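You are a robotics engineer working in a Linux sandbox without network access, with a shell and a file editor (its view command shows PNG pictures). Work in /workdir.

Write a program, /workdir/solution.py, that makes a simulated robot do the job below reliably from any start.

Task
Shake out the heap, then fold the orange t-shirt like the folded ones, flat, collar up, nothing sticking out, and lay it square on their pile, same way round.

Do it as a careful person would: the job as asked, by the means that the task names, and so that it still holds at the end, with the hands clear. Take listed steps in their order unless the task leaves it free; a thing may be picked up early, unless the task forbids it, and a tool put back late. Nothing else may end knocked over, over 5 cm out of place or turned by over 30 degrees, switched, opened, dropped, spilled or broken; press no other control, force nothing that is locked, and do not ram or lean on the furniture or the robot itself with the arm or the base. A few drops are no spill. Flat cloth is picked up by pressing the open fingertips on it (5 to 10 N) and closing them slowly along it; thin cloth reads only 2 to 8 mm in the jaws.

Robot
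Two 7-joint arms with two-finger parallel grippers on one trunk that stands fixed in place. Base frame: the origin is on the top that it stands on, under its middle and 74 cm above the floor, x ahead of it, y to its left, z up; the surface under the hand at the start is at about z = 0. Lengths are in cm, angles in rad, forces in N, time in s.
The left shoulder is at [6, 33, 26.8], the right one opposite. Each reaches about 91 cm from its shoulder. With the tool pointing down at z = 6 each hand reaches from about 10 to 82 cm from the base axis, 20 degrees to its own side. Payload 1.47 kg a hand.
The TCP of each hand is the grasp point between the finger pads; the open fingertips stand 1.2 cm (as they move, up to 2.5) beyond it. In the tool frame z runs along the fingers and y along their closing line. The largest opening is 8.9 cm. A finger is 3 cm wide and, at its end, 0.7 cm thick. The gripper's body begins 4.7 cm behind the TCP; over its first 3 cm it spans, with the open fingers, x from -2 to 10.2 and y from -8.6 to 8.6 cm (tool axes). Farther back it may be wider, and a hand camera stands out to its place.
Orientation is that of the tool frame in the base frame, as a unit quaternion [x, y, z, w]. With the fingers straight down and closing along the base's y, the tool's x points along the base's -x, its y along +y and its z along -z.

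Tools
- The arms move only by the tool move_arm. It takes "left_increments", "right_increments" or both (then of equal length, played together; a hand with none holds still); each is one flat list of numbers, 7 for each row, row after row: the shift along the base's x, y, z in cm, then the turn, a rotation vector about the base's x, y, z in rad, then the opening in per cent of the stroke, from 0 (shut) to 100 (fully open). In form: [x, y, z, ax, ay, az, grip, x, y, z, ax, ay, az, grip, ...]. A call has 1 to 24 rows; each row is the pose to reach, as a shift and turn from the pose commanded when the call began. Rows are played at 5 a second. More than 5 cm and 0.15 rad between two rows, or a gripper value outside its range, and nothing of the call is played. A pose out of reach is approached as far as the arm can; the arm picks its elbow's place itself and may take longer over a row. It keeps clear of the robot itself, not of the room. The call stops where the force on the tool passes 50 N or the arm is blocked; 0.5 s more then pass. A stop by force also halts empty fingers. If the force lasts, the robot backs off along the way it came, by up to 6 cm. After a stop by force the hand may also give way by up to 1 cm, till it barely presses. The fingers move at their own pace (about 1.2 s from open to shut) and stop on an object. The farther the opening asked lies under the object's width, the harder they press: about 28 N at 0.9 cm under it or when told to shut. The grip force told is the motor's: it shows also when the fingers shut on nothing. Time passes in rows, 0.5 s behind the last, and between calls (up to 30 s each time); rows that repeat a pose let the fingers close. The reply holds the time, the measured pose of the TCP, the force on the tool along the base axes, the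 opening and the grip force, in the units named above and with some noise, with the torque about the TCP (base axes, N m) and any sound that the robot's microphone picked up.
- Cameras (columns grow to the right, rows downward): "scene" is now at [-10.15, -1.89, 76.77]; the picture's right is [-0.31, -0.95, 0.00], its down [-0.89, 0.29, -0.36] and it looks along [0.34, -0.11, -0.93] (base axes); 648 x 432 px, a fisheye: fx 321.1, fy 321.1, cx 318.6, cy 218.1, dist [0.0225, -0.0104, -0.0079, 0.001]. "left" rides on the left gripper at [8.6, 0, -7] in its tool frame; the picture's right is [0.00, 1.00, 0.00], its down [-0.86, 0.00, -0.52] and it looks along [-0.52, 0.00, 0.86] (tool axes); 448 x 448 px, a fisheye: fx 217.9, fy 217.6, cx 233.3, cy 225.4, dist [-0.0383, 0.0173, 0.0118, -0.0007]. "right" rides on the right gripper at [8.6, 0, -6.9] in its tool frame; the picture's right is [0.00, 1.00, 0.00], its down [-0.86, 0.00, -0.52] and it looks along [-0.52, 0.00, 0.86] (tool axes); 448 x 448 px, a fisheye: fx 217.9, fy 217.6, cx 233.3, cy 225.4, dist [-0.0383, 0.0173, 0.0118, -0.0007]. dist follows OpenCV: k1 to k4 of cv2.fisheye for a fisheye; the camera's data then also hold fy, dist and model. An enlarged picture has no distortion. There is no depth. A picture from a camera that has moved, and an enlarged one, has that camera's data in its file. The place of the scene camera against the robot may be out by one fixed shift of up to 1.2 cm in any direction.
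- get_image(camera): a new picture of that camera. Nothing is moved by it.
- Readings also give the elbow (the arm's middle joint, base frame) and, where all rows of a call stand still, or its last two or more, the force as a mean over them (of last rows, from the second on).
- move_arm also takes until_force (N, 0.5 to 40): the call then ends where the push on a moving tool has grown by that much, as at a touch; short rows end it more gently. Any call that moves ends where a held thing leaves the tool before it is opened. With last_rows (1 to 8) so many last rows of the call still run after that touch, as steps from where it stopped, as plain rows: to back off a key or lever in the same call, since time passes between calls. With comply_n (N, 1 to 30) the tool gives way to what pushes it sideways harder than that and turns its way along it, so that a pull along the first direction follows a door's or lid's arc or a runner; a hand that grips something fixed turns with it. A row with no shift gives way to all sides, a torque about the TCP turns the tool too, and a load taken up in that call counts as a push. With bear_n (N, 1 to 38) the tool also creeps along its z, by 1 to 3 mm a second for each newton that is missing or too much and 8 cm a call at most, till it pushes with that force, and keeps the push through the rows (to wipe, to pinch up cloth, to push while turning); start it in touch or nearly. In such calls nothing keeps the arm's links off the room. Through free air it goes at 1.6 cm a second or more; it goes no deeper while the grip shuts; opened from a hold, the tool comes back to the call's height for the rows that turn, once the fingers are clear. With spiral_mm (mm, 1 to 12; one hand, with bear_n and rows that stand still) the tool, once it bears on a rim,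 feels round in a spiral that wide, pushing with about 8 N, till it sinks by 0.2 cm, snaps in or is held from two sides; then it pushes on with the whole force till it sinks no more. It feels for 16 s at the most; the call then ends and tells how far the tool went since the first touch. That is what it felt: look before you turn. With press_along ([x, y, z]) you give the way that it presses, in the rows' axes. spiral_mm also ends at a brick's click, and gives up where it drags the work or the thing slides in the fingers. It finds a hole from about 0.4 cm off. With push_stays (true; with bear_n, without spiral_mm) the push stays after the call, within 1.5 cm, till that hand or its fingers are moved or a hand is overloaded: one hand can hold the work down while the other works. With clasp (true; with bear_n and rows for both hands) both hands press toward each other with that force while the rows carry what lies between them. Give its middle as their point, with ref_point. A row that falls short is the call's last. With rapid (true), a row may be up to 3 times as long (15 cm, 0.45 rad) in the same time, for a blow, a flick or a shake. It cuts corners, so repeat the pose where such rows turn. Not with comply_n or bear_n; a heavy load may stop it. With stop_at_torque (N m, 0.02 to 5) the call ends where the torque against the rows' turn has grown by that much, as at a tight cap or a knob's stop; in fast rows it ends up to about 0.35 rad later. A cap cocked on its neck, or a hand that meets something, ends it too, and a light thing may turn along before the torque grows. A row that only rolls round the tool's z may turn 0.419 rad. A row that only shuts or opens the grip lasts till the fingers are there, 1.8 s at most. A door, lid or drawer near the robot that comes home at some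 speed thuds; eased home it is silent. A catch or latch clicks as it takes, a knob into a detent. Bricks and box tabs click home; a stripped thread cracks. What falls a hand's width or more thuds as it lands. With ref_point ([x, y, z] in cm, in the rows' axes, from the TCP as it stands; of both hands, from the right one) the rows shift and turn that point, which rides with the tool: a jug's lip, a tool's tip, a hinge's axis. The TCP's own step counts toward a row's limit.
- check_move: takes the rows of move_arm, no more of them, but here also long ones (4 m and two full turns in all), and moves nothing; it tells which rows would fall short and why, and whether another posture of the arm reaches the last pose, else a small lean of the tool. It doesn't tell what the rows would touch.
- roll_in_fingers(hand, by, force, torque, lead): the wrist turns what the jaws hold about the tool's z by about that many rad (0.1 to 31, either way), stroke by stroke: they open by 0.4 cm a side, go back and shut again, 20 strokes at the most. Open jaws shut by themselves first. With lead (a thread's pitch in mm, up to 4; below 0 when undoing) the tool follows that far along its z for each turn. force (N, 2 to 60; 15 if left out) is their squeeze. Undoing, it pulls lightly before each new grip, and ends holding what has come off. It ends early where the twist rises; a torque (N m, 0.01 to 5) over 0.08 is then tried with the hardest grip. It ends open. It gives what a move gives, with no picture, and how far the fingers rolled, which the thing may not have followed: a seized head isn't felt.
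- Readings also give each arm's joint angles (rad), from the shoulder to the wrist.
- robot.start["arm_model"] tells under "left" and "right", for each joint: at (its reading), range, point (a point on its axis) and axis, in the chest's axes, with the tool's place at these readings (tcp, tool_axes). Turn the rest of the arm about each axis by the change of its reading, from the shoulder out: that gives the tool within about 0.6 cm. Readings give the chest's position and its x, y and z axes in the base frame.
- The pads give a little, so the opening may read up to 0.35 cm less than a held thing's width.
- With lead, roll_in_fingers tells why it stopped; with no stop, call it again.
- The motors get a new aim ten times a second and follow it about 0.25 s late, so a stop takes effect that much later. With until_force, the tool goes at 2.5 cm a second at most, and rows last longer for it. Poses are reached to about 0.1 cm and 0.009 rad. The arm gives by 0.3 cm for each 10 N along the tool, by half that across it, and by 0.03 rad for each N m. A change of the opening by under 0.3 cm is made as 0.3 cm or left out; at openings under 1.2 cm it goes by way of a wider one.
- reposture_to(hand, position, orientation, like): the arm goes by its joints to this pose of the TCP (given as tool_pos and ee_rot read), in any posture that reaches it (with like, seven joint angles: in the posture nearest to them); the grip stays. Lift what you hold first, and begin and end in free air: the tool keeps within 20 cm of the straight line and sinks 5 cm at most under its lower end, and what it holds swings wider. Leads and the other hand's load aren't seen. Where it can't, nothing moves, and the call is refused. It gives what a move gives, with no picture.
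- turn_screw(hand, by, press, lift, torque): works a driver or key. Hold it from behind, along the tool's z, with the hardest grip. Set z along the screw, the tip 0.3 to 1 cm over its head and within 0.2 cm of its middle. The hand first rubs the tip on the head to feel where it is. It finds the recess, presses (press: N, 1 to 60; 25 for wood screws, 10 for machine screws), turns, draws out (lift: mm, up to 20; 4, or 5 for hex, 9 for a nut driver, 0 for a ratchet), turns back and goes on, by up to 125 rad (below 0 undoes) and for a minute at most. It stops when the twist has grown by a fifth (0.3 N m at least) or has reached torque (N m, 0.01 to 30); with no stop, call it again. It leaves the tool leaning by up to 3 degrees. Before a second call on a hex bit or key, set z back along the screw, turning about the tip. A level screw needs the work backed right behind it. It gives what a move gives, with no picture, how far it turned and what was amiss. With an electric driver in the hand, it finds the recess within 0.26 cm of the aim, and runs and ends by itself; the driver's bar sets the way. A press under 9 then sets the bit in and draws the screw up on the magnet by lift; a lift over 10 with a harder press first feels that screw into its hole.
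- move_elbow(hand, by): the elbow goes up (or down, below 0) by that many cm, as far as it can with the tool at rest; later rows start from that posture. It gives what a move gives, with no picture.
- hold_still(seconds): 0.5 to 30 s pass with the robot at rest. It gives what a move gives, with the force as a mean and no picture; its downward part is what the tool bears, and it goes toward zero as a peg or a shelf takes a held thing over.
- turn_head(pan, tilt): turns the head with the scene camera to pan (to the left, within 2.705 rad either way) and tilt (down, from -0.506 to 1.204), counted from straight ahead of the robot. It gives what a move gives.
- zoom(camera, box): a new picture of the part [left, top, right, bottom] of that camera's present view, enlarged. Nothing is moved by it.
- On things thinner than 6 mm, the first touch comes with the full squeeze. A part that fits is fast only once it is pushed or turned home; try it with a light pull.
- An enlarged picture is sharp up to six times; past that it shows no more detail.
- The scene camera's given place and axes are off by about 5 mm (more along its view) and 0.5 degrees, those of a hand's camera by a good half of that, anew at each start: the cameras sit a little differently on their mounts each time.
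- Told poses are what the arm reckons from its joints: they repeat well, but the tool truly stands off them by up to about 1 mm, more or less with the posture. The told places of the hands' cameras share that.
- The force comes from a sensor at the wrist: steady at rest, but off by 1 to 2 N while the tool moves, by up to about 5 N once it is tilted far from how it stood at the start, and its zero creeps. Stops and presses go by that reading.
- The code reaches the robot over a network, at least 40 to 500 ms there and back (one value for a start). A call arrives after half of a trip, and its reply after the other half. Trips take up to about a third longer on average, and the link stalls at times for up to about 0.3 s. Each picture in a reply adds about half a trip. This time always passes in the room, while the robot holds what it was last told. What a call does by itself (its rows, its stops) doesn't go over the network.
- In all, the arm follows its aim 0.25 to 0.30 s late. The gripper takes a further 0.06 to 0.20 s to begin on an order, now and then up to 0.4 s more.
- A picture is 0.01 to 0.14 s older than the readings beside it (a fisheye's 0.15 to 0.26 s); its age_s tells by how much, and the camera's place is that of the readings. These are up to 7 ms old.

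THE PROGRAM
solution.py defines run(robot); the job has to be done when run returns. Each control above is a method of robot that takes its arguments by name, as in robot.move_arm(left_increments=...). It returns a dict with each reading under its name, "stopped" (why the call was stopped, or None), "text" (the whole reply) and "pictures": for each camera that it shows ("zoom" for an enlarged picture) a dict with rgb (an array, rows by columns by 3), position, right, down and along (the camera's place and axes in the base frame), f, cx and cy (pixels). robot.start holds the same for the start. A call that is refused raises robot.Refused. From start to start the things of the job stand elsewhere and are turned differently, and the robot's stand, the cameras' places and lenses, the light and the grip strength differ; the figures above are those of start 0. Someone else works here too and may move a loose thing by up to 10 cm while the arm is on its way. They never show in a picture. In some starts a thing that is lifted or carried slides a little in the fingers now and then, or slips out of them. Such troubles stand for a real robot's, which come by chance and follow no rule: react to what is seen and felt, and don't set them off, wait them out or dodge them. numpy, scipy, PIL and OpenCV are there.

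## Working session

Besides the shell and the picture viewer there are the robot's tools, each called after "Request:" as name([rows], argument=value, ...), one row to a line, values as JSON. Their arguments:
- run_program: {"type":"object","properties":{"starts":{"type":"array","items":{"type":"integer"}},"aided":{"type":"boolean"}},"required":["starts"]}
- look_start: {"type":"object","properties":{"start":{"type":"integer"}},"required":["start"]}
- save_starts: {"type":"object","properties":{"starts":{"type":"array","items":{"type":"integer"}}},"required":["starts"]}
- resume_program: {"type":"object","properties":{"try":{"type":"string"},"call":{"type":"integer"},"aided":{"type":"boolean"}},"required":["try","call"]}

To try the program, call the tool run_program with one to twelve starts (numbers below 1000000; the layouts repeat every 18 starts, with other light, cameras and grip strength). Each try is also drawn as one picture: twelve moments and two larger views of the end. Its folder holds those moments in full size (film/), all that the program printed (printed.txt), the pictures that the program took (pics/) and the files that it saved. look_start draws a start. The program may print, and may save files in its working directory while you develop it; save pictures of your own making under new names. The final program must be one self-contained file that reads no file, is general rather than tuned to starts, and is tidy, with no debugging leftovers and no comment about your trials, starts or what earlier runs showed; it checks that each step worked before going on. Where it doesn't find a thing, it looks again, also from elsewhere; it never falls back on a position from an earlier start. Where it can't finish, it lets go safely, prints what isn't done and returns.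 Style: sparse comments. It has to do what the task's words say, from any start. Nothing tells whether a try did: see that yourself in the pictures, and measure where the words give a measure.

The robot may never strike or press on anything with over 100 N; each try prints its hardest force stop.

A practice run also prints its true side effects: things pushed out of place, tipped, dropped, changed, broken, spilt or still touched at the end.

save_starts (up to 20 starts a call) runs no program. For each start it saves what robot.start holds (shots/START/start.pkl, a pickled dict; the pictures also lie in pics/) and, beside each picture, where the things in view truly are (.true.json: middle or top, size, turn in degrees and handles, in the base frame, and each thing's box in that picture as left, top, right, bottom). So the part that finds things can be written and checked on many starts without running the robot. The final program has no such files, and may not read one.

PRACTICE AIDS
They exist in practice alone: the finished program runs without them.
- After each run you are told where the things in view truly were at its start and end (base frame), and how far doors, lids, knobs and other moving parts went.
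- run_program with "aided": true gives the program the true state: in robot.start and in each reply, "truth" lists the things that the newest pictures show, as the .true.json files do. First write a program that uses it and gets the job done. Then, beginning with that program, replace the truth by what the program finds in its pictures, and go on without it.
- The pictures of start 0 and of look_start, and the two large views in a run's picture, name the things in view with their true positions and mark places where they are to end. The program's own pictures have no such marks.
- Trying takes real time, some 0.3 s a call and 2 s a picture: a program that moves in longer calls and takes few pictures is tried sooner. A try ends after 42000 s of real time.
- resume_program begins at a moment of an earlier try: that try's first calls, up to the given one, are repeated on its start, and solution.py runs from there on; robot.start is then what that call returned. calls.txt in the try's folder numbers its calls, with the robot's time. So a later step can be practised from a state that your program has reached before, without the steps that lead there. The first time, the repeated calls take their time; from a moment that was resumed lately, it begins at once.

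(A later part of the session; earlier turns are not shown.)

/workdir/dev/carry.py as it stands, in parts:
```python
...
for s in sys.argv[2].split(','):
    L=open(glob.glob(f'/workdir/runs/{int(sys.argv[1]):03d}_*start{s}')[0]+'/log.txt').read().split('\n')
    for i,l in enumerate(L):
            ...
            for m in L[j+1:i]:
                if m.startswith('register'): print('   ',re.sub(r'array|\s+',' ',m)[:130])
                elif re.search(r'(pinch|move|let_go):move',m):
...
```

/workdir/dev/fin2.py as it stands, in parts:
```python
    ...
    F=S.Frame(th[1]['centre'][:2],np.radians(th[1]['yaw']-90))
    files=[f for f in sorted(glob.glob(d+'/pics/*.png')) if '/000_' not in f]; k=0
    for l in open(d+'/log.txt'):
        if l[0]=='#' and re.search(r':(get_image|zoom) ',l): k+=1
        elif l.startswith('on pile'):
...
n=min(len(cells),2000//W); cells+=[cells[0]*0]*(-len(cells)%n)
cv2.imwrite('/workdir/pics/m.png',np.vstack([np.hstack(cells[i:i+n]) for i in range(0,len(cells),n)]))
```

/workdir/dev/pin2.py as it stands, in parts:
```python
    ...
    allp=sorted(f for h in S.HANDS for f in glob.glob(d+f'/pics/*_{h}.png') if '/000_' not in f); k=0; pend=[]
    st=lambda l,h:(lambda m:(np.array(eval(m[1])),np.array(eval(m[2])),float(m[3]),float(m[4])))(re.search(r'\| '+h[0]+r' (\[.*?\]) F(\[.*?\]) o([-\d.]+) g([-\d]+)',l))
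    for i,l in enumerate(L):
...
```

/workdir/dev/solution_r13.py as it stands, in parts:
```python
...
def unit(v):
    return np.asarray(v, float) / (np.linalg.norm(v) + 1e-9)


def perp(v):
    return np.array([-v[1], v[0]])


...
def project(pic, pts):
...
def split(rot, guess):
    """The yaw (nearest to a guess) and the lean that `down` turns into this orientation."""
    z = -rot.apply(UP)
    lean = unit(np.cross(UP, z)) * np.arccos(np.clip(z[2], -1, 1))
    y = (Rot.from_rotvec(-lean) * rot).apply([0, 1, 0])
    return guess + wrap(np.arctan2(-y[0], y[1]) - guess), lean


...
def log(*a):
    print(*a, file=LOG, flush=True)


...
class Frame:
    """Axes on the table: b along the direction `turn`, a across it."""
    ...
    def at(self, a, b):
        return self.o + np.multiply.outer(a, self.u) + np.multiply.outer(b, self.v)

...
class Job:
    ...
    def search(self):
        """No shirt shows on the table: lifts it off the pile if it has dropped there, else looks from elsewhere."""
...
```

```bash
cd /workdir/dev; cat > pin3.py <<'EOF'
"""pin3.py ROUND starts [W]: the packet before each carry: the folded strip (scene), the left and right hand's raw picture"""
import sys,json,glob,cv2,re,numpy as np
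sys.path.insert(0,'/workdir'); import solution as S
def load(f):
    p=json.load(open(f[:-4]+'.json')); p['rgb']=cv2.imread(f)[...,::-1].copy(); return p
cells=[];W=int(sys.argv[3]) if len(sys.argv)>3 else 330
st=lambda l,h:(lambda m:(np.array(eval(m[1])),float(m[3])))(re.search(r'\| '+h[0]+r' (\[.*?\]) F(\[.*?\]) o([-\d.]+) g([-\d]+)',l))
for s in sys.argv[2].split(','):
    d=glob.glob(f'/workdir/runs/{int(sys.argv[1]):03d}_*start{s}')[0]
    L=open(d+'/log.txt').read().split('\n')
    files=[f for f in sorted(glob.glob(d+'/pics/*.png')) if '/000_' not in f]; k=0
    for i,l in enumerate(L):
        if l[:1]=='#' and re.search(r':(get_image|zoom) ',l): k+=1
        elif l.startswith('match (') and l.count(',')==1 and not ',)' in l and float(l.split('off ')[1].split()[0])<0.2: strip=(files[k-1],re.search(r'\[(.*?)\] ([-\d.]+)',l))
        elif l.startswith('register') and "'left'" in l and "'right'" in l: last=(files[k-2:k],L[i+1],L[i+2])
        elif l.startswith('on pile'):
            col=[]
            p=load(strip[0]); F=S.Frame(np.array(strip[1][1].split(),float),float(strip[1][2]))
            b,a=np.meshgrid(np.linspace(-6,56,W),np.linspace(-17,17,W*34//62))
            uv=S.project(p,np.dstack([F.at(a,b),np.full(a.shape,0.5)])).astype(np.float32)
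            col.append(cv2.remap(p['rgb'],uv[...,0],uv[...,1],cv2.INTER_CUBIC)[...,::-1].copy()); cv2.putText(col[0],s,(4,14),0,0.5,(255,255,0),1)
            for f in last[0]:
                h='left' if 'left' in f else 'right'; p=load(f)
                y=np.array(p['right']); z=-0.516*np.array(p['down'])+0.857*np.array(p['along'])
                p0,o0=st(last[1],h); p1,o1=st(last[2],h); tip=p1+2.5*z
                v=S.unit(y[:2]); v*=np.sign(v[0]); u=-S.perp(v); H=W*2//3
                a,b=np.meshgrid(np.linspace(-12,12,W),np.linspace(10,-6,H))
                uv=S.project(p,np.dstack([tip[:2]+a[...,None]*u+b[...,None]*v,np.full(a.shape,0.8)])).astype(np.float32)
                im=cv2.remap(p['rgb'],uv[...,0],uv[...,1],cv2.INTER_CUBIC)[...,::-1].copy()
                px=lambda a,b:(int((a+12)*W/24),int((10-b)*W/24))
                for sg in (1,-1): cv2.rectangle(im,px(-1.5,sg*o0/2),px(1.5,sg*(o0/2+.7)),(0,255,0),1)
                cv2.putText(im,f'{h} o{o1}',(2,12),0,0.45,(255,255,0),1); col.append(im)
            cells.append(np.vstack(col))
n=min(len(cells),2000//W); cells+=[cells[0]*0]*(-len(cells)%n)
cv2.imwrite('/workdir/pics/m.png',np.vstack([np.hstack(cells[i:i+n]) for i in range(0,len(cells),n)]))
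EOF
python3 pin3.py 13 109,107,115,118,108,105,113,127,120 390
```

```text
(no output)
```

View /workdir/pics/m.png

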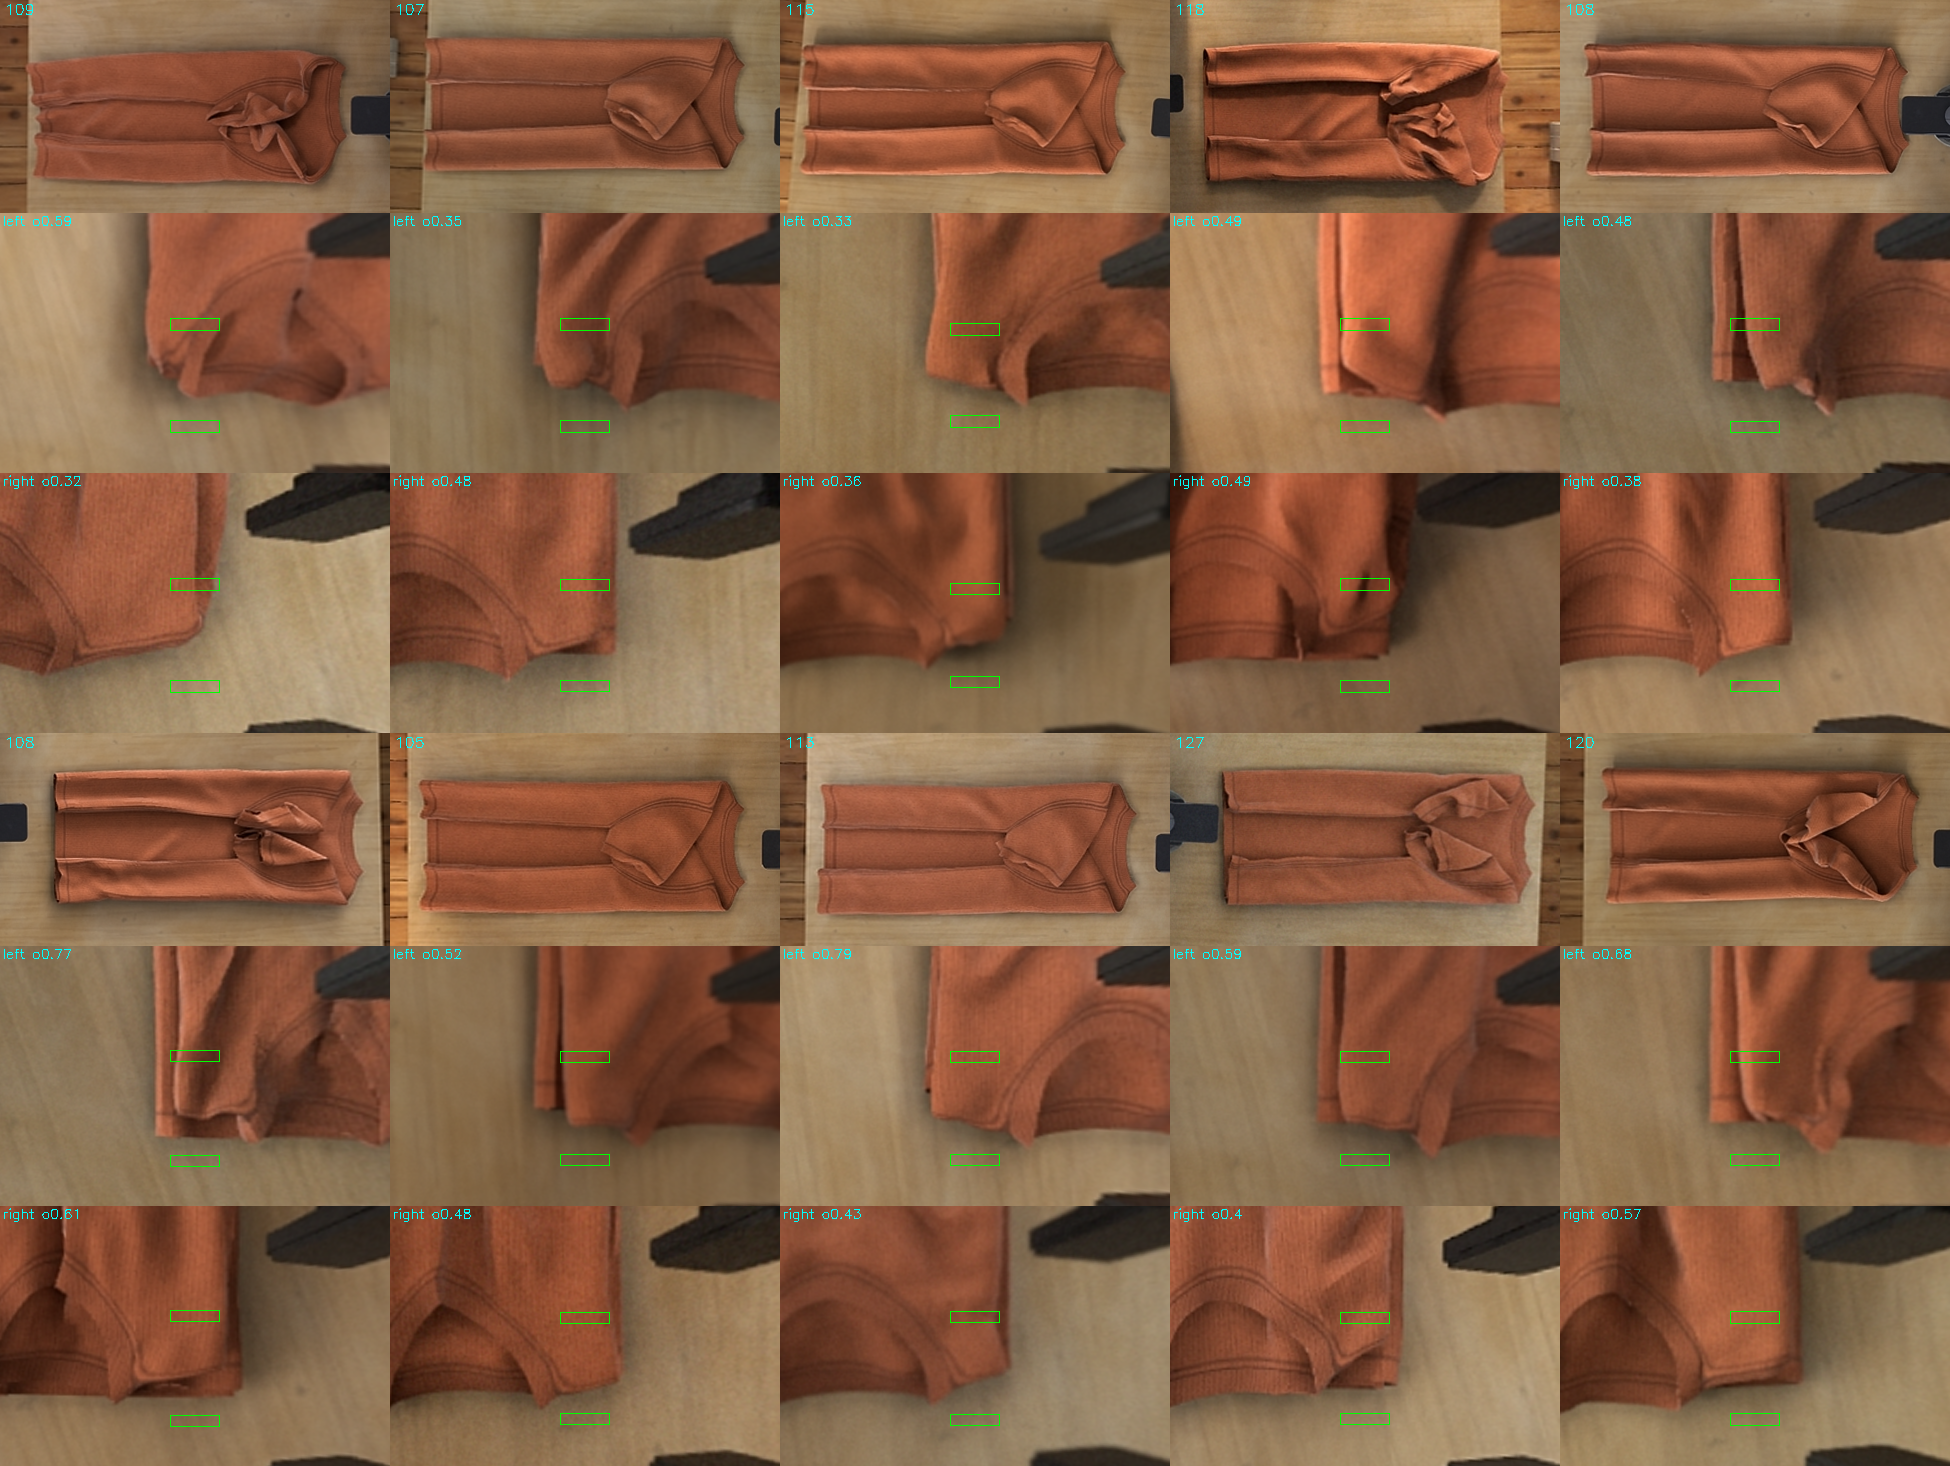

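```bash
cd /workdir/runs; cat > ../dev/retry.sh <<'EOF'
#!/bin/bash
# retry.sh ROUND start [before]: the calls before each RETRY
grep -B${3:-1} -E "^RETRY" /workdir/runs/$(printf %03d $1)_start$2/log.txt | sed -E 's/:move_arm t=[0-9.]+//; s/, real [0-9/]+//; s/array//g' | cut -c1-420
EOF
chmod +x ../dev/retry.sh; for s in 112 114 118 105 115 108 113; do echo "## $s"; ../dev/retry.sh 13 $s | grep -v '^--' | awk '!seen[substr($0,index($0,"|"),40)]++ || /^RETRY/' | uniq; done; grep -n "force" 013_start{112,115}/log.txt | cut -c1-500
```

```text
## 112
#95 pinch (+4.1) | l [21.9, 17.0, 16.3] F[-1, 0, 0] o4.72 g0 j3=-0.9 | r [43.6, 11.1, 17.8] F[0, 0, 0] o4.72 g0 j3=-1.6 right hand out of reach, approached as far as the arm can: row 6 (row 6: joint 1 at its end (1 is at the shoulder); short by 6.3 cm and 0.017 rad)
RETRY a hand did not get there
#99 pinch (+2.7) | l [21.8, 17.3, 16.3] F[-1, 0, 0] o4.72 g0 j3=-1.0 | r [46.6, 10.0, 18.1] F[-1, 1, 1] o4.72 g0 j3=-1.6 right hand out of reach, approached as far as the arm can: row 6 (row 6: joint 1 at its end (1 is at the shoulder); short by 7.7 cm and 0.017 rad)
RETRY a hand did not get there
#103 pinch (+2.9) | l [21.8, 17.1, 16.4] F[0, 0, 0] o4.72 g0 j3=-1.0 | r [43.8, 11.0, 17.8] F[0, 0, 0] o4.72 g0 j3=-1.6 right hand out of reach, approached as far as the arm can: row 6 (row 6: joint 1 at its end (1 is at the shoulder); short by 6.5 cm and 0.017 rad)
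RETRY a hand did not get there
#108 pinch (+3.4) | l [22.0, 18.9, 16.3] F[-1, 0, 0] o4.72 g0 j3=-1.1 | r [44.1, 11.1, 17.9] F[0, 0, 0] o4.72 g0 j3=-1.6 right hand out of reach, approached as far as the arm can: row 8 (row 8: joint 1 at its end (1 is at the shoulder); short by 6.8 cm and 0.314 rad)
RETRY a hand did not get there
#113 pinch (+3.0) | l [49.9, -9.3, 16.1] F[0, 0, 0] o4.72 g0 j3=-1.5 | r [23.7, -28.6, 14.4] F[0, 0, 1] o4.72 g0 j3=-0.8 left hand out of reach, approached as far as the arm can: row 6 (row 6: joint 1 at its end (1 is at the shoulder); short by 7.0 cm and 0.227 rad)
RETRY a hand did not get there
#138 move (+2.5) | l [31.7, 4.9, 56.2] F[-16, -22, -20] o0.35 g5 j3=-0.5 | r [32.8, -11.8, 57.6] F[14, 22, 19] o0.32 g25 j3=0.4 
RETRY a move was cut short
#206 pinch (+6.2) | l [45.2, 15.4, 2.7] F[-3, 1, 8] o0.0 g20 j3=-0.2 | r [45.7, -13.1, 2.7] F[-1, 0, 7] o0.41 g4 j3=-0.2 stops so far: 2, the hardest at 63 N
RETRY the fingers missed the cloth
## 114
#77 pinch (+3.3) | l [41.9, -19.6, 18.5] F[0, 0, 1] o4.77 g0 j3=0.9 | r [22.8, -24.2, 18.4] F[0, 0, 0] o4.77 g0 j3=0.5 left hand out of reach, approached as far as the arm can: row 6 (row 6: the arm would meet the other arm; short by 0.4 cm and 0.0 rad)
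RETRY a hand did not get there
#81 pinch (+3.4) | l [42.1, -20.0, 18.4] F[0, 0, 0] o4.77 g0 j3=0.9 | r [22.8, -24.4, 18.4] F[0, 0, 0] o4.77 g0 j3=0.5 left hand out of reach, approached as far as the arm can: row 7 (row 7: the arm would meet the other arm; short by 11.4 cm and 0.052 rad) / right hand out of reach, approached as far as the arm can: row 7 (row 7: the arm would meet the other arm; short by 4.3 
RETRY a hand did not get there
#85 pinch (+3.6) | l [42.0, -20.2, 18.4] F[0, 0, 0] o4.77 g0 j3=0.9 | r [22.8, -24.4, 18.5] F[0, 0, 0] o4.77 g0 j3=0.4 left hand out of reach, approached as far as the arm can: row 7 (row 7: the arm would meet the other arm; short by 11.3 cm and 0.052 rad) / right hand out of reach, approached as far as the arm can: row 7 (row 7: the arm would meet the other arm; short by 4.2 
RETRY a hand did not get there
#158 pinch (+3.3) | l [42.8, -20.3, 18.2] F[0, 1, 0] o4.81 g0 j3=0.7 | r [22.6, -23.8, 17.9] F[1, 0, 0] o4.77 g0 j3=0.6 left hand out of reach, approached as far as the arm can: row 7 (row 7: the arm would meet the other arm; short by 10.2 cm and 0.052 rad) / right hand out of reach, approached as far as the arm can: row 7 (row 7: the arm would meet the other arm; short by 3.2 
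RETRY a hand did not get there
#162 pinch (+3.2) | l [42.9, -20.7, 18.1] F[0, 0, 0] o4.77 g0 j3=0.7 | r [22.5, -23.8, 17.9] F[0, 0, 0] o4.77 g0 j3=0.5 left hand out of reach, approached as far as the arm can: row 7 (row 7: the arm would meet the other arm; short by 9.9 cm and 0.052 rad) / right hand out of reach, approached as far as the arm can: row 7 (row 7: the arm would meet the other arm; short by 3.2 c
RETRY a hand did not get there
#166 pinch (+3.2) | l [43.0, -20.7, 18.2] F[1, 0, 0] o4.81 g0 j3=0.7 | r [22.5, -23.6, 18.0] F[0, 0, 0] o4.77 g0 j3=0.4 left hand out of reach, approached as far as the arm can: row 7 (row 7: the arm would meet the other arm; short by 9.9 cm and 0.052 rad) / right hand out of reach, approached as far as the arm can: row 7 (row 7: the arm would meet the other arm; short by 3.2 c
RETRY a hand did not get there
## 118
#188 move (+1.1) | l [14.8, 13.7, 4.9] F[0, -1, 0] o0.32 g28 j3=0.5 | r [39.3, 20.5, 6.9] F[0, 0, -1] o3.27 g18 j3=0.2 stopped in row 3 (right hand): the held thing left the tool; the commanded pose is now the measured one
RETRY a move was cut short
#205 move (+2.3) | l [49.4, -7.4, 22.1] F[-1, -1, 0] o0.24 g28 j3=-0.2 | r [11.0, -22.5, 17.4] F[0, 0, -1] o0.24 g28 j3=0.2 right hand out of reach, approached as far as the arm can: row 4 (row 4: the arm would meet the robot's body; short by 8.3 cm and 0.14 rad)
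RETRY a move was cut short
#215 pinch (+2.1) | l [56.9, -11.9, 7.5] F[0, -1, 1] o4.72 g0 j3=-0.3 | r [13.9, -24.6, 8.1] F[0, 0, 0] o4.75 g0 j3=-1.0 right hand out of reach, approached as far as the arm can: row 3 (row 3: the arm would meet the robot's body; short by 0.6 cm and 0.0 rad)
RETRY a hand did not get down
#223 pinch (+2.2) | l [56.6, -12.1, 5.8] F[0, -1, 0] o4.72 g0 j3=-0.3 | r [14.0, -24.5, 7.9] F[0, 0, 0] o4.75 g0 j3=-1.0 right hand out of reach, approached as far as the arm can: row 3 (row 3: the arm would meet the robot's body; short by 2.1 cm and 0.0 rad)
RETRY a hand did not get down
## 105
#110 move (+3.8) | l [12.0, 17.4, 28.1] F[0, -1, 0] o0.32 g28 j3=0.4 | r [14.2, -33.1, 31.5] F[0, 1, 0] o0.24 g28 j3=0.1 right hand out of reach, approached as far as the arm can: row 7 (row 7: the arm would meet the robot's body; short by 4.1 cm and 0.087 rad)
RETRY a move was cut short
register [-2.8  1.6] 0.76 {'left': (([-3. ,  1.4]), 0.92), 'right': (([-2.4,  2. ]), 0.76)}
RETRY the shirt is not where it was seen
## 115
#96 move (+3.1) | l [33.4, 7.4, 56.8] F[5, 5, -5] o0.36 g28 j3=0.6 | r [32.8, -13.1, 57.8] F[-5, -5, 4] o0.0 g22 j3=0.3 
RETRY the cloth slipped out
#165 move (+1.6) | l [24.1, 7.3, 12.3] F[0, 0, 0] o0.33 g11 j3=1.2 | r [25.8, -8.1, 14.0] F[0, 1, 0] o0.48 g18 j3=0.9 left hand out of reach, approached as far as the arm can: row 4 (row 4: the arm would meet the robot's body; short by 2.2 cm and 0.0 rad) / stops so far: 1, the hardest at 65 N
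RETRY a move was cut short
## 108
register [-1.   0.4] 0.56 {'right': (([-1. ,  0.4]), 0.56)}
RETRY the shirt is not where it was seen
## 113
register [-1.4  0.8] 0.63 {'left': (([-2.8,  1. ]), 0.66), 'right': (([-1.4,  0.8]), 0.88)}
RETRY the shirt is not where it was seen
013_start112/log.txt:40:#31 move:move_arm t=56.1 (+3.0, real 90/1990) | l [32.9, 21.8, 56.9] F[0, -2, -1] o0.43 g4 j3=0.3 | r [33.0, -27.6, 57.0] F[0, 2, 0] o0.24 g25 j3=0.2 stopped in row 5 (right hand): the force on the tool changed by as much as was asked; the commanded pose now lies on the row's line, as far along as the tool got
013_start112/log.txt:59:#45 move:move_arm t=83.0 (+2.3, real 117/2828) | l [32.8, 11.1, 57.0] F[0, -2, 0] o0.35 g25 j3=0.6 | r [32.8, -16.9, 56.9] F[0, 1, 0] o0.24 g25 j3=0.3 stopped in row 4 (left hand): the force on the tool changed by as much as was asked; the commanded pose now lies on the row's line, as far along as the tool got
013_start112/log.txt:79:#60 move:move_arm t=118.1 (+2.6, real 161/3853) | l [32.8, 14.2, 57.0] F[0, -2, 0] o0.27 g25 j3=0.3 | r [32.9, -20.2, 57.1] F[0, 1, 0] o0.24 g25 j3=0.0 stopped in row 4 (left hand): the force on the tool changed by as much as was asked; the commanded pose now lies on the row's line, as far along as the tool got
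013_start112/log.txt:98:#74 move:move_arm t=148.0 (+2.0, real 67/4700) | l [32.8, 12.7, 56.9] F[0, -2, 0] o0.32 g25 j3=0.2 | r [33.1, -18.6, 57.0] F[0, 2, 0] o0.41 g25 j3=0.0 stopped in row 3 (right hand): the force on the tool changed by as much as was asked; the commanded pose now lies on the row's line, as far along as the tool got
013_start112/log.txt:117:#88 move:move_arm t=175.7 (+2.4, real 82/5434) | l [32.9, 12.6, 57.0] F[0, 0, 0] o0.43 g25 j3=0.1 | r [32.8, -18.7, 57.0] F[-1, 0, 0] o0.24 g25 j3=-0.1 stopped in row 4 (right hand): the force on the tool changed by as much as was asked; the commanded pose now lies on the row's line, as far along as the tool got
013_start112/log.txt:171:#125 move:move_arm t=242.3 (+2.1, real 59/6373) | l [33.0, 17.0, 57.2] F[-1, -2, 0] o0.32 g6 j3=-0.4 | r [32.9, -22.8, 56.8] F[0, 2, 0] o0.27 g25 j3=0.2 stopped in row 3 (right hand): the force on the tool changed by as much as was asked; the commanded pose now lies on the row's line, as far along as the tool got
013_start112/log.txt:192:#140 recover:move_arm t=275.5 (+3.3, real 168/7464) | l [40.8, 6.2, 8.1] F[0, 1, 1] o0.35 g5 j3=-1.9 | r [42.9, -10.3, 8.9] F[1, 1, 1] o0.32 g25 j3=0.3 stops so far: 1, the hardest at 51 N / stopped in row 12 (right hand): the force on the tool passed its limit at 51 N (the readings are from after the stop) (hand on the other arm); the commanded pose is now the measured one
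013_start112/log.txt:193:#141 recover:move_arm t=278.3 (+2.8, real 115/7579) | l [39.7, 7.4, 18.6] F[-9, -4, 1] o4.4 g0 j3=-1.4 | r [42.9, -11.5, 19.7] F[6, 4, -2] o4.43 g0 j3=0.3 stops so far: 2, the hardest at 63 N / stopped in row 6 (right hand): the force on the tool passed its limit at 63 N (the readings are from after the stop) (hand on the other arm); the commanded pose is now the measured one
013_start112/log.txt:207:#152 move:move_arm t=300.0 (+6.4, real 206/8135) | l [32.8, 22.8, 57.1] F[-1, -1, 0] o0.27 g25 j3=0.3 | r [32.8, -28.9, 57.0] F[-1, 1, 0] o0.35 g25 j3=0.2 stops so far: 2, the hardest at 63 N / stopped in row 12 (right hand): the force on the tool changed by as much as was asked; the commanded pose now lies on the row's line, as far along as the tool got
013_start112/log.txt:226:#166 move:move_arm t=328.8 (+2.7, real 70/8819) | l [33.0, 16.8, 56.9] F[0, -1, 0] o0.32 g25 j3=0.3 | r [32.9, -22.8, 57.1] F[0, 2, 0] o0.27 g25 j3=0.1 stops so far: 2, the hardest at 63 N / stopped in row 4 (right hand): the force on the tool changed by as much as was asked; the commanded pose now lies on the row's line, as far along as the tool got
013_start112/log.txt:245:#180 move:move_arm t=358.6 (+2.7, real 92/9586) | l [32.9, 13.5, 56.9] F[-1, -2, 0] o0.32 g25 j3=0.2 | r [33.0, -19.4, 56.9] F[-1, 2, 0] o0.24 g25 j3=0.1 stops so far: 2, the hardest at 63 N / stopped in row 4 (left hand): the force on the tool changed by as much as was asked; the commanded pose now lies on the row's line, as far along as the tool got
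013_start112/log.txt:264:#194 move:move_arm t=390.4 (+2.2, real 101/10457) | l [32.8, 11.7, 57.0] F[-1, -2, 0] o0.27 g25 j3=0.2 | r [32.9, -17.7, 57.1] F[0, 2, 0] o0.41 g6 j3=0.0 stops so far: 2, the hardest at 63 N / stopped in row 3 (left hand): the force on the tool changed by as much as was asked; the commanded pose now lies on the row's line, as far along as the tool got
013_start112/log.txt:296:#217 move:move_arm t=440.8 (+2.1, real 76/11726) | l [32.9, 21.8, 56.8] F[-1, -2, 0] o0.35 g10 j3=0.1 | r [33.0, -27.5, 57.1] F[0, 2, 0] o0.43 g5 j3=-0.3 stops so far: 2, the hardest at 63 N / stopped in row 3 (right hand): the force on the tool changed by as much as was asked; the commanded pose now lies on the row's line, as far along as the tool got
013_start115/log.txt:107:#83 move:move_arm t=185.5 (+6.1, real 184/6121) | l [33.0, 19.4, 56.9] F[0, -2, 0] o0.36 g6 j3=0.4 | r [32.8, -25.4, 56.8] F[0, 3, -1] o0.45 g28 j3=0.0 stopped in row 11 (right hand): the force on the tool changed by as much as was asked; the commanded pose now lies on the row's line, as far along as the tool got
013_start115/log.txt:127:#97 recover:move_arm t=214.8 (+1.5, real 60/7042) | l [34.7, 3.6, 57.3] F[0, 1, -1] o0.36 g28 j3=0.7 | r [33.6, -15.5, 58.6] F[0, 1, -2] o0.0 g22 j3=0.2 stops so far: 1, the hardest at 65 N / stopped in row 3 (left hand): the force on the tool passed its limit at 65 N (the readings are from after the stop) (hand on the other arm); the commanded pose is now the measured one
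013_start115/log.txt:158:#121 move:move_arm t=266.3 (+2.3, real 64/8585) | l [32.9, 19.8, 56.9] F[0, -2, 0] o0.33 g6 j3=0.4 | r [32.9, -25.7, 57.0] F[0, 3, -1] o0.45 g28 j3=0.2 stops so far: 1, the hardest at 65 N / stopped in row 3 (right hand): the force on the tool changed by as much as was asked; the commanded pose now lies on the row's line, as far along as the tool got
013_start115/log.txt:177:#135 move:move_arm t=293.7 (+2.5, real 62/9221) | l [32.7, 13.3, 57.0] F[0, -2, 0] o0.36 g28 j3=0.5 | r [32.8, -19.3, 56.9] F[0, 3, -1] o0.33 g28 j3=0.2 stops so far: 1, the hardest at 65 N / stopped in row 4 (left hand): the force on the tool changed by as much as was asked; the commanded pose now lies on the row's line, as far along as the tool got
```

```bash
cd /workdir/runs; f(){ grep -E "^#($2) " 013_start$1/log.txt | sed -E 's/:move_arm t=/ t/; s/, real [0-9/]+//; s/array//g' | cut -c1-${3:-230}; }; f 112 '8[4-9]|9[0-9]'; echo; f 112 '13[3-9]'; echo; f 115 '9[1-7]'; echo; f 115 '16[2-6]'; echo; f 118 '18[4-9]|19[0-9]'; sed -n '90,95p' 013_start112/calls.txt | cut -c1-250; ls 013_start112/film 013_start115/film
```

```text
#84 hand_picture:get_image t=166.3 (+0.0) 
#85 pinch t168.7 (+2.4) | l [21.7, 9.2, 2.8] F[-1, -1, 2] o4.81 g0 j3=0.1 | r [17.3, -16.9, 2.9] F[0, 0, 1] o5.0 g0 j3=0.1 
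#86 pinch t170.9 (+2.2) | l [21.9, 9.0, 2.9] F[1, 0, 7] o0.43 g25 j3=0.1 | r [17.4, -16.7, 2.8] F[1, 1, 7] o0.24 g25 j3=0.1 
#87 move t173.3 (+2.4) | l [32.9, 9.4, 57.0] F[0, 0, 0] o0.43 g25 j3=0.1 | r [32.9, -15.4, 57.0] F[-1, 0, 0] o0.24 g25 j3=-0.1 
#88 move t175.7 (+2.4) | l [32.9, 12.6, 57.0] F[0, 0, 0] o0.43 g25 j3=0.1 | r [32.8, -18.7, 57.0] F[-1, 0, 0] o0.24 g25 j3=-0.1 stopped in row 4 (right hand): the force on the tool changed by as much as was asked; the commanded po
#89 move t179.1 (+3.4) | l [33.0, 12.4, 57.3] F[0, 0, 0] o0.43 g25 j3=0.1 | r [33.0, -18.4, 57.3] F[0, 0, 0] o0.24 g25 j3=-0.1 
#90 zoom:zoom t=179.1 (+0.0) 
#91 move t184.2 (+5.1) | l [11.0, 12.2, 3.2] F[0, 0, 1] o0.43 g25 j3=0.3 | r [11.0, -17.8, 3.1] F[0, 0, 1] o0.24 g25 j3=0.1 
#92 let_go t189.1 (+4.9) | l [6.8, 13.8, 6.2] F[-1, 0, 0] o4.43 g0 j3=-1.1 | r [7.3, -20.2, 6.2] F[0, 0, 1] o4.43 g0 j3=-0.9 
#93 park t191.9 (+2.8) | l [29.0, 46.0, 30.5] F[-1, 0, 0] o4.43 g0 j3=-0.7 | r [29.0, -46.1, 30.5] F[0, 0, 1] o4.43 g0 j3=-0.7 
#94 zoom:zoom t=191.9 (+0.0) 
#95 pinch t196.0 (+4.1) | l [21.9, 17.0, 16.3] F[-1, 0, 0] o4.72 g0 j3=-0.9 | r [43.6, 11.1, 17.8] F[0, 0, 0] o4.72 g0 j3=-1.6 right hand out of reach, approached as far as the arm can: row 6 (row 6: joint 1 at its end (1 is at th
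#96 recover t197.1 (+1.1) | l [21.8, 17.0, 19.7] F[-1, 0, 0] o4.43 g0 j3=-0.9 | r [43.7, 11.0, 18.9] F[0, 0, 0] o4.43 g0 j3=-1.6 right hand out of reach, approached as far as the arm can: row 2 (row 2: joint 1 at its end (1 is at 
#97 park t198.8 (+1.7) | l [29.0, 46.0, 30.4] F[-1, 0, 0] o4.43 g0 j3=-0.7 | r [28.9, -46.0, 30.5] F[-1, -1, 1] o4.43 g0 j3=-0.6 
#98 zoom:zoom t=198.8 (+0.0) 
#99 pinch t201.5 (+2.7) | l [21.8, 17.3, 16.3] F[-1, 0, 0] o4.72 g0 j3=-1.0 | r [46.6, 10.0, 18.1] F[-1, 1, 1] o4.72 g0 j3=-1.6 right hand out of reach, approached as far as the arm can: row 6 (row 6: joint 1 at its end (1 is at t

#133 pinch t260.1 (+4.0) | l [48.8, -23.0, 14.3] F[-6, 17, 3] o4.72 g0 j3=-0.6 | r [28.3, -27.9, 14.3] F[5, -16, -3] o4.72 g0 j3=0.3 
#134 hand_picture:get_image t=260.1 (+0.0) 
#135 hand_picture:get_image t=260.1 (+0.0) 
#136 pinch t262.4 (+2.3) | l [48.5, -23.4, 2.9] F[-10, 22, 8] o4.75 g2 j3=-0.5 | r [27.7, -27.8, 2.9] F[10, -21, -3] o4.75 g0 j3=0.4 
#137 pinch t268.6 (+6.2) | l [48.7, -23.3, 3.0] F[-8, 20, 6] o0.43 g7 j3=-0.5 | r [27.9, -27.7, 2.7] F[8, -19, 7] o0.32 g25 j3=0.4 
#138 move t271.1 (+2.5) | l [31.7, 4.9, 56.2] F[-16, -22, -20] o0.35 g5 j3=-0.5 | r [32.8, -11.8, 57.6] F[14, 22, 19] o0.32 g25 j3=0.4 
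#139 recover t272.2 (+1.1) | l [31.8, 5.0, 56.3] F[-16, -20, -19] o0.35 g5 j3=-0.5 | r [32.8, -11.8, 57.6] F[14, 20, 19] o0.32 g25 j3=0.4 

#91 pinch t205.5 (+4.0) | l [49.0, 14.0, 14.5] F[0, 0, 0] o4.77 g0 j3=0.4 | r [31.0, 0.3, 14.5] F[0, 0, 0] o4.71 g0 j3=0.8 
#92 hand_picture:get_image t=205.5 (+0.0) 
#93 hand_picture:get_image t=205.5 (+0.0) 
#94 pinch t208.2 (+2.7) | l [48.8, 14.3, 2.7] F[0, 0, 1] o4.77 g0 j3=0.3 | r [31.5, 0.9, 2.6] F[0, 0, 0] o4.71 g0 j3=0.7 
#95 pinch t210.2 (+2.0) | l [49.1, 14.2, 2.9] F[0, 0, 2] o0.81 g1 j3=0.3 | r [31.5, 1.0, 2.5] F[0, 1, 0] o0.63 g1 j3=0.7 stopped in row 4 (right hand): the held thing left the tool; the commanded pose is now the measured one
#96 move t213.3 (+3.1) | l [33.4, 7.4, 56.8] F[5, 5, -5] o0.36 g28 j3=0.6 | r [32.8, -13.1, 57.8] F[-5, -5, 4] o0.0 g22 j3=0.3 
#97 recover t214.8 (+1.5) | l [34.7, 3.6, 57.3] F[0, 1, -1] o0.36 g28 j3=0.7 | r [33.6, -15.5, 58.6] F[0, 1, -2] o0.0 g22 j3=0.2 stops so far: 1, the hardest at 65 N / stopped in row 3 (left hand): the force on the tool passed its

#162 hand_picture:get_image t=353.7 (+0.0) 
#163 pinch t357.1 (+3.4) | l [18.6, 7.4, 2.5] F[0, 0, 1] o5.79 g0 j3=1.6 | r [18.5, -8.0, 2.6] F[0, 0, 2] o5.76 g0 j3=1.3 stops so far: 1, the hardest at 65 N
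#164 pinch t363.5 (+6.4) | l [18.6, 7.4, 2.8] F[1, 1, 8] o0.36 g12 j3=1.5 | r [18.6, -7.9, 2.9] F[1, 0, 7] o0.51 g18 j3=1.3 stops so far: 1, the hardest at 65 N
#165 move t365.1 (+1.6) | l [24.1, 7.3, 12.3] F[0, 0, 0] o0.33 g11 j3=1.2 | r [25.8, -8.1, 14.0] F[0, 1, 0] o0.48 g18 j3=0.9 left hand out of reach, approached as far as the arm can: row 4 (row 4: the arm would meet the robot's bo
#166 recover t367.2 (+2.1) | l [29.2, 7.3, 29.7] F[0, 0, 0] o0.33 g10 j3=0.9 | r [30.8, -8.0, 31.3] F[0, 1, 0] o0.48 g18 j3=0.7 stops so far: 1, the hardest at 65 N

#184 hand_picture:get_image t=364.1 (+0.0) 
#185 hand_picture:get_image t=364.1 (+0.0) 
#186 pinch t367.4 (+3.3) | l [14.8, 14.5, 2.9] F[0, -1, 1] o5.0 g0 j3=0.5 | r [39.4, 23.6, 3.2] F[1, 3, 6] o5.29 g2 j3=0.2 
#187 pinch t369.9 (+2.5) | l [14.9, 14.3, 2.8] F[0, -2, 6] o0.32 g28 j3=0.5 | r [39.4, 23.4, 3.1] F[0, 0, 7] o3.27 g19 j3=0.2 
#188 move t371.0 (+1.1) | l [14.8, 13.7, 4.9] F[0, -1, 0] o0.32 g28 j3=0.5 | r [39.3, 20.5, 6.9] F[0, 0, -1] o3.27 g18 j3=0.2 stopped in row 3 (right hand): the held thing left the tool; the commanded pose is now the measured one
#189 recover t373.4 (+2.4) | l [14.7, 13.6, 14.9] F[0, -1, 0] o4.48 g0 j3=0.4 | r [39.4, 20.6, 16.9] F[0, 0, -1] o4.4 g0 j3=0.3 
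#190 park t375.8 (+2.4) | l [29.0, 46.1, 30.6] F[0, -1, 0] o4.48 g0 j3=-0.4 | r [28.9, -46.0, 30.5] F[0, 0, -1] o4.4 g0 j3=-0.4 
#191 zoom:zoom t=375.8 (+0.0) 
#192 zoom:zoom t=375.8 (+0.0) 
#193 from_above t378.2 (+2.4) | l [33.6, 27.4, 31.4] F[0, -1, 1] o4.48 g0 j3=-0.1 | r [28.9, -46.0, 30.5] F[0, 0, 0] o4.4 g0 j3=-0.4 
#194 hand_picture:get_image t=378.2 (+0.0) 
#195 from_above t379.8 (+1.6) | l [33.7, 39.5, 31.6] F[0, -1, 1] o4.48 g0 j3=-0.3 | r [28.9, -46.0, 30.5] F[0, 0, -1] o4.4 g0 j3=-0.4 
#196 hand_picture:get_image t=379.8 (+0.0) 
#197 park t381.7 (+1.9) | l [29.0, 45.9, 30.4] F[0, 0, 1] o4.48 g0 j3=-0.4 | r [29.0, -45.9, 30.5] F[0, 0, -1] o4.4 g0 j3=-0.4 
#198 zoom:zoom t=381.7 (+0.0) 
#199 zoom:zoom t=381.7 (+0.0) 
90 179.3 s zoom
91 184.2 s move_arm
92 189.1 s move_arm
93 191.9 s move_arm
94 192.1 s zoom
95 196.0 s move_arm
013_start112/film:
00_0s.png
01_18s.png
02_41s.png
03_70s.png
04_92s.png
05_116s.png
06_146s.png
07_189s.png
08_238s.png
09_300s.png
10_377s.png
11_455s.png

013_start115/film:
00_0s.png
01_14s.png
02_43s.png
03_62s.png
04_94s.png
05_114s.png
06_145s.png
07_177s.png
08_225s.png
09_266s.png
10_331s.png
11_375s.png
```

```bash
cd /workdir/runs; python3 - <<'EOF'
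import cv2,glob,re,numpy as np
cells=[]
for s in (127,120,105,113):
    d=f'013_start{s}'; files=[f for f in sorted(glob.glob(d+'/pics/*.png')) if '/000_' not in f]; k=0
    for l in open(d+'/log.txt'):
        if l[0]=='#' and re.search(r':(get_image|zoom) ',l):
            k+=1
            if 'dev_zoom' in l: cells.append(cv2.resize(cv2.imread(files[k-1])[140:520,140:520],(480,480),interpolation=cv2.INTER_CUBIC)); cv2.putText(cells[-1],str(s),(4,16),0,0.6,(255,255,0),1)
row1=np.hstack(cells[:4]); rows=[row1]
for group in (((120,2),(120,3),(127,6),(127,7)),((109,5),(114,5),(118,5),(113,16))):
    r=[]
    for s,n in group:
        im=cv2.imread(f'013_start{s}/look{n:02d}.png')[40:360,170:490]; im=cv2.resize(im,(480,480),interpolation=cv2.INTER_CUBIC); cv2.putText(im,f'{s}.{n}',(4,16),0,0.6,(255,255,0),1); r.append(im)
    rows.append(np.hstack(r))
cv2.imwrite('../pics/m.png',np.vstack(rows))
EOF
grep -hE "pinch:move" 01[23]_*/log.txt | grep -oE " o[0-9.]+ g[12][0-9]" | awk '{print substr($1,2)}' | sort -n | tail -8 | tr '\n' ' '
```

```text
0.73 0.76 0.76 0.77 0.79 0.79 0.8 3.27 
```

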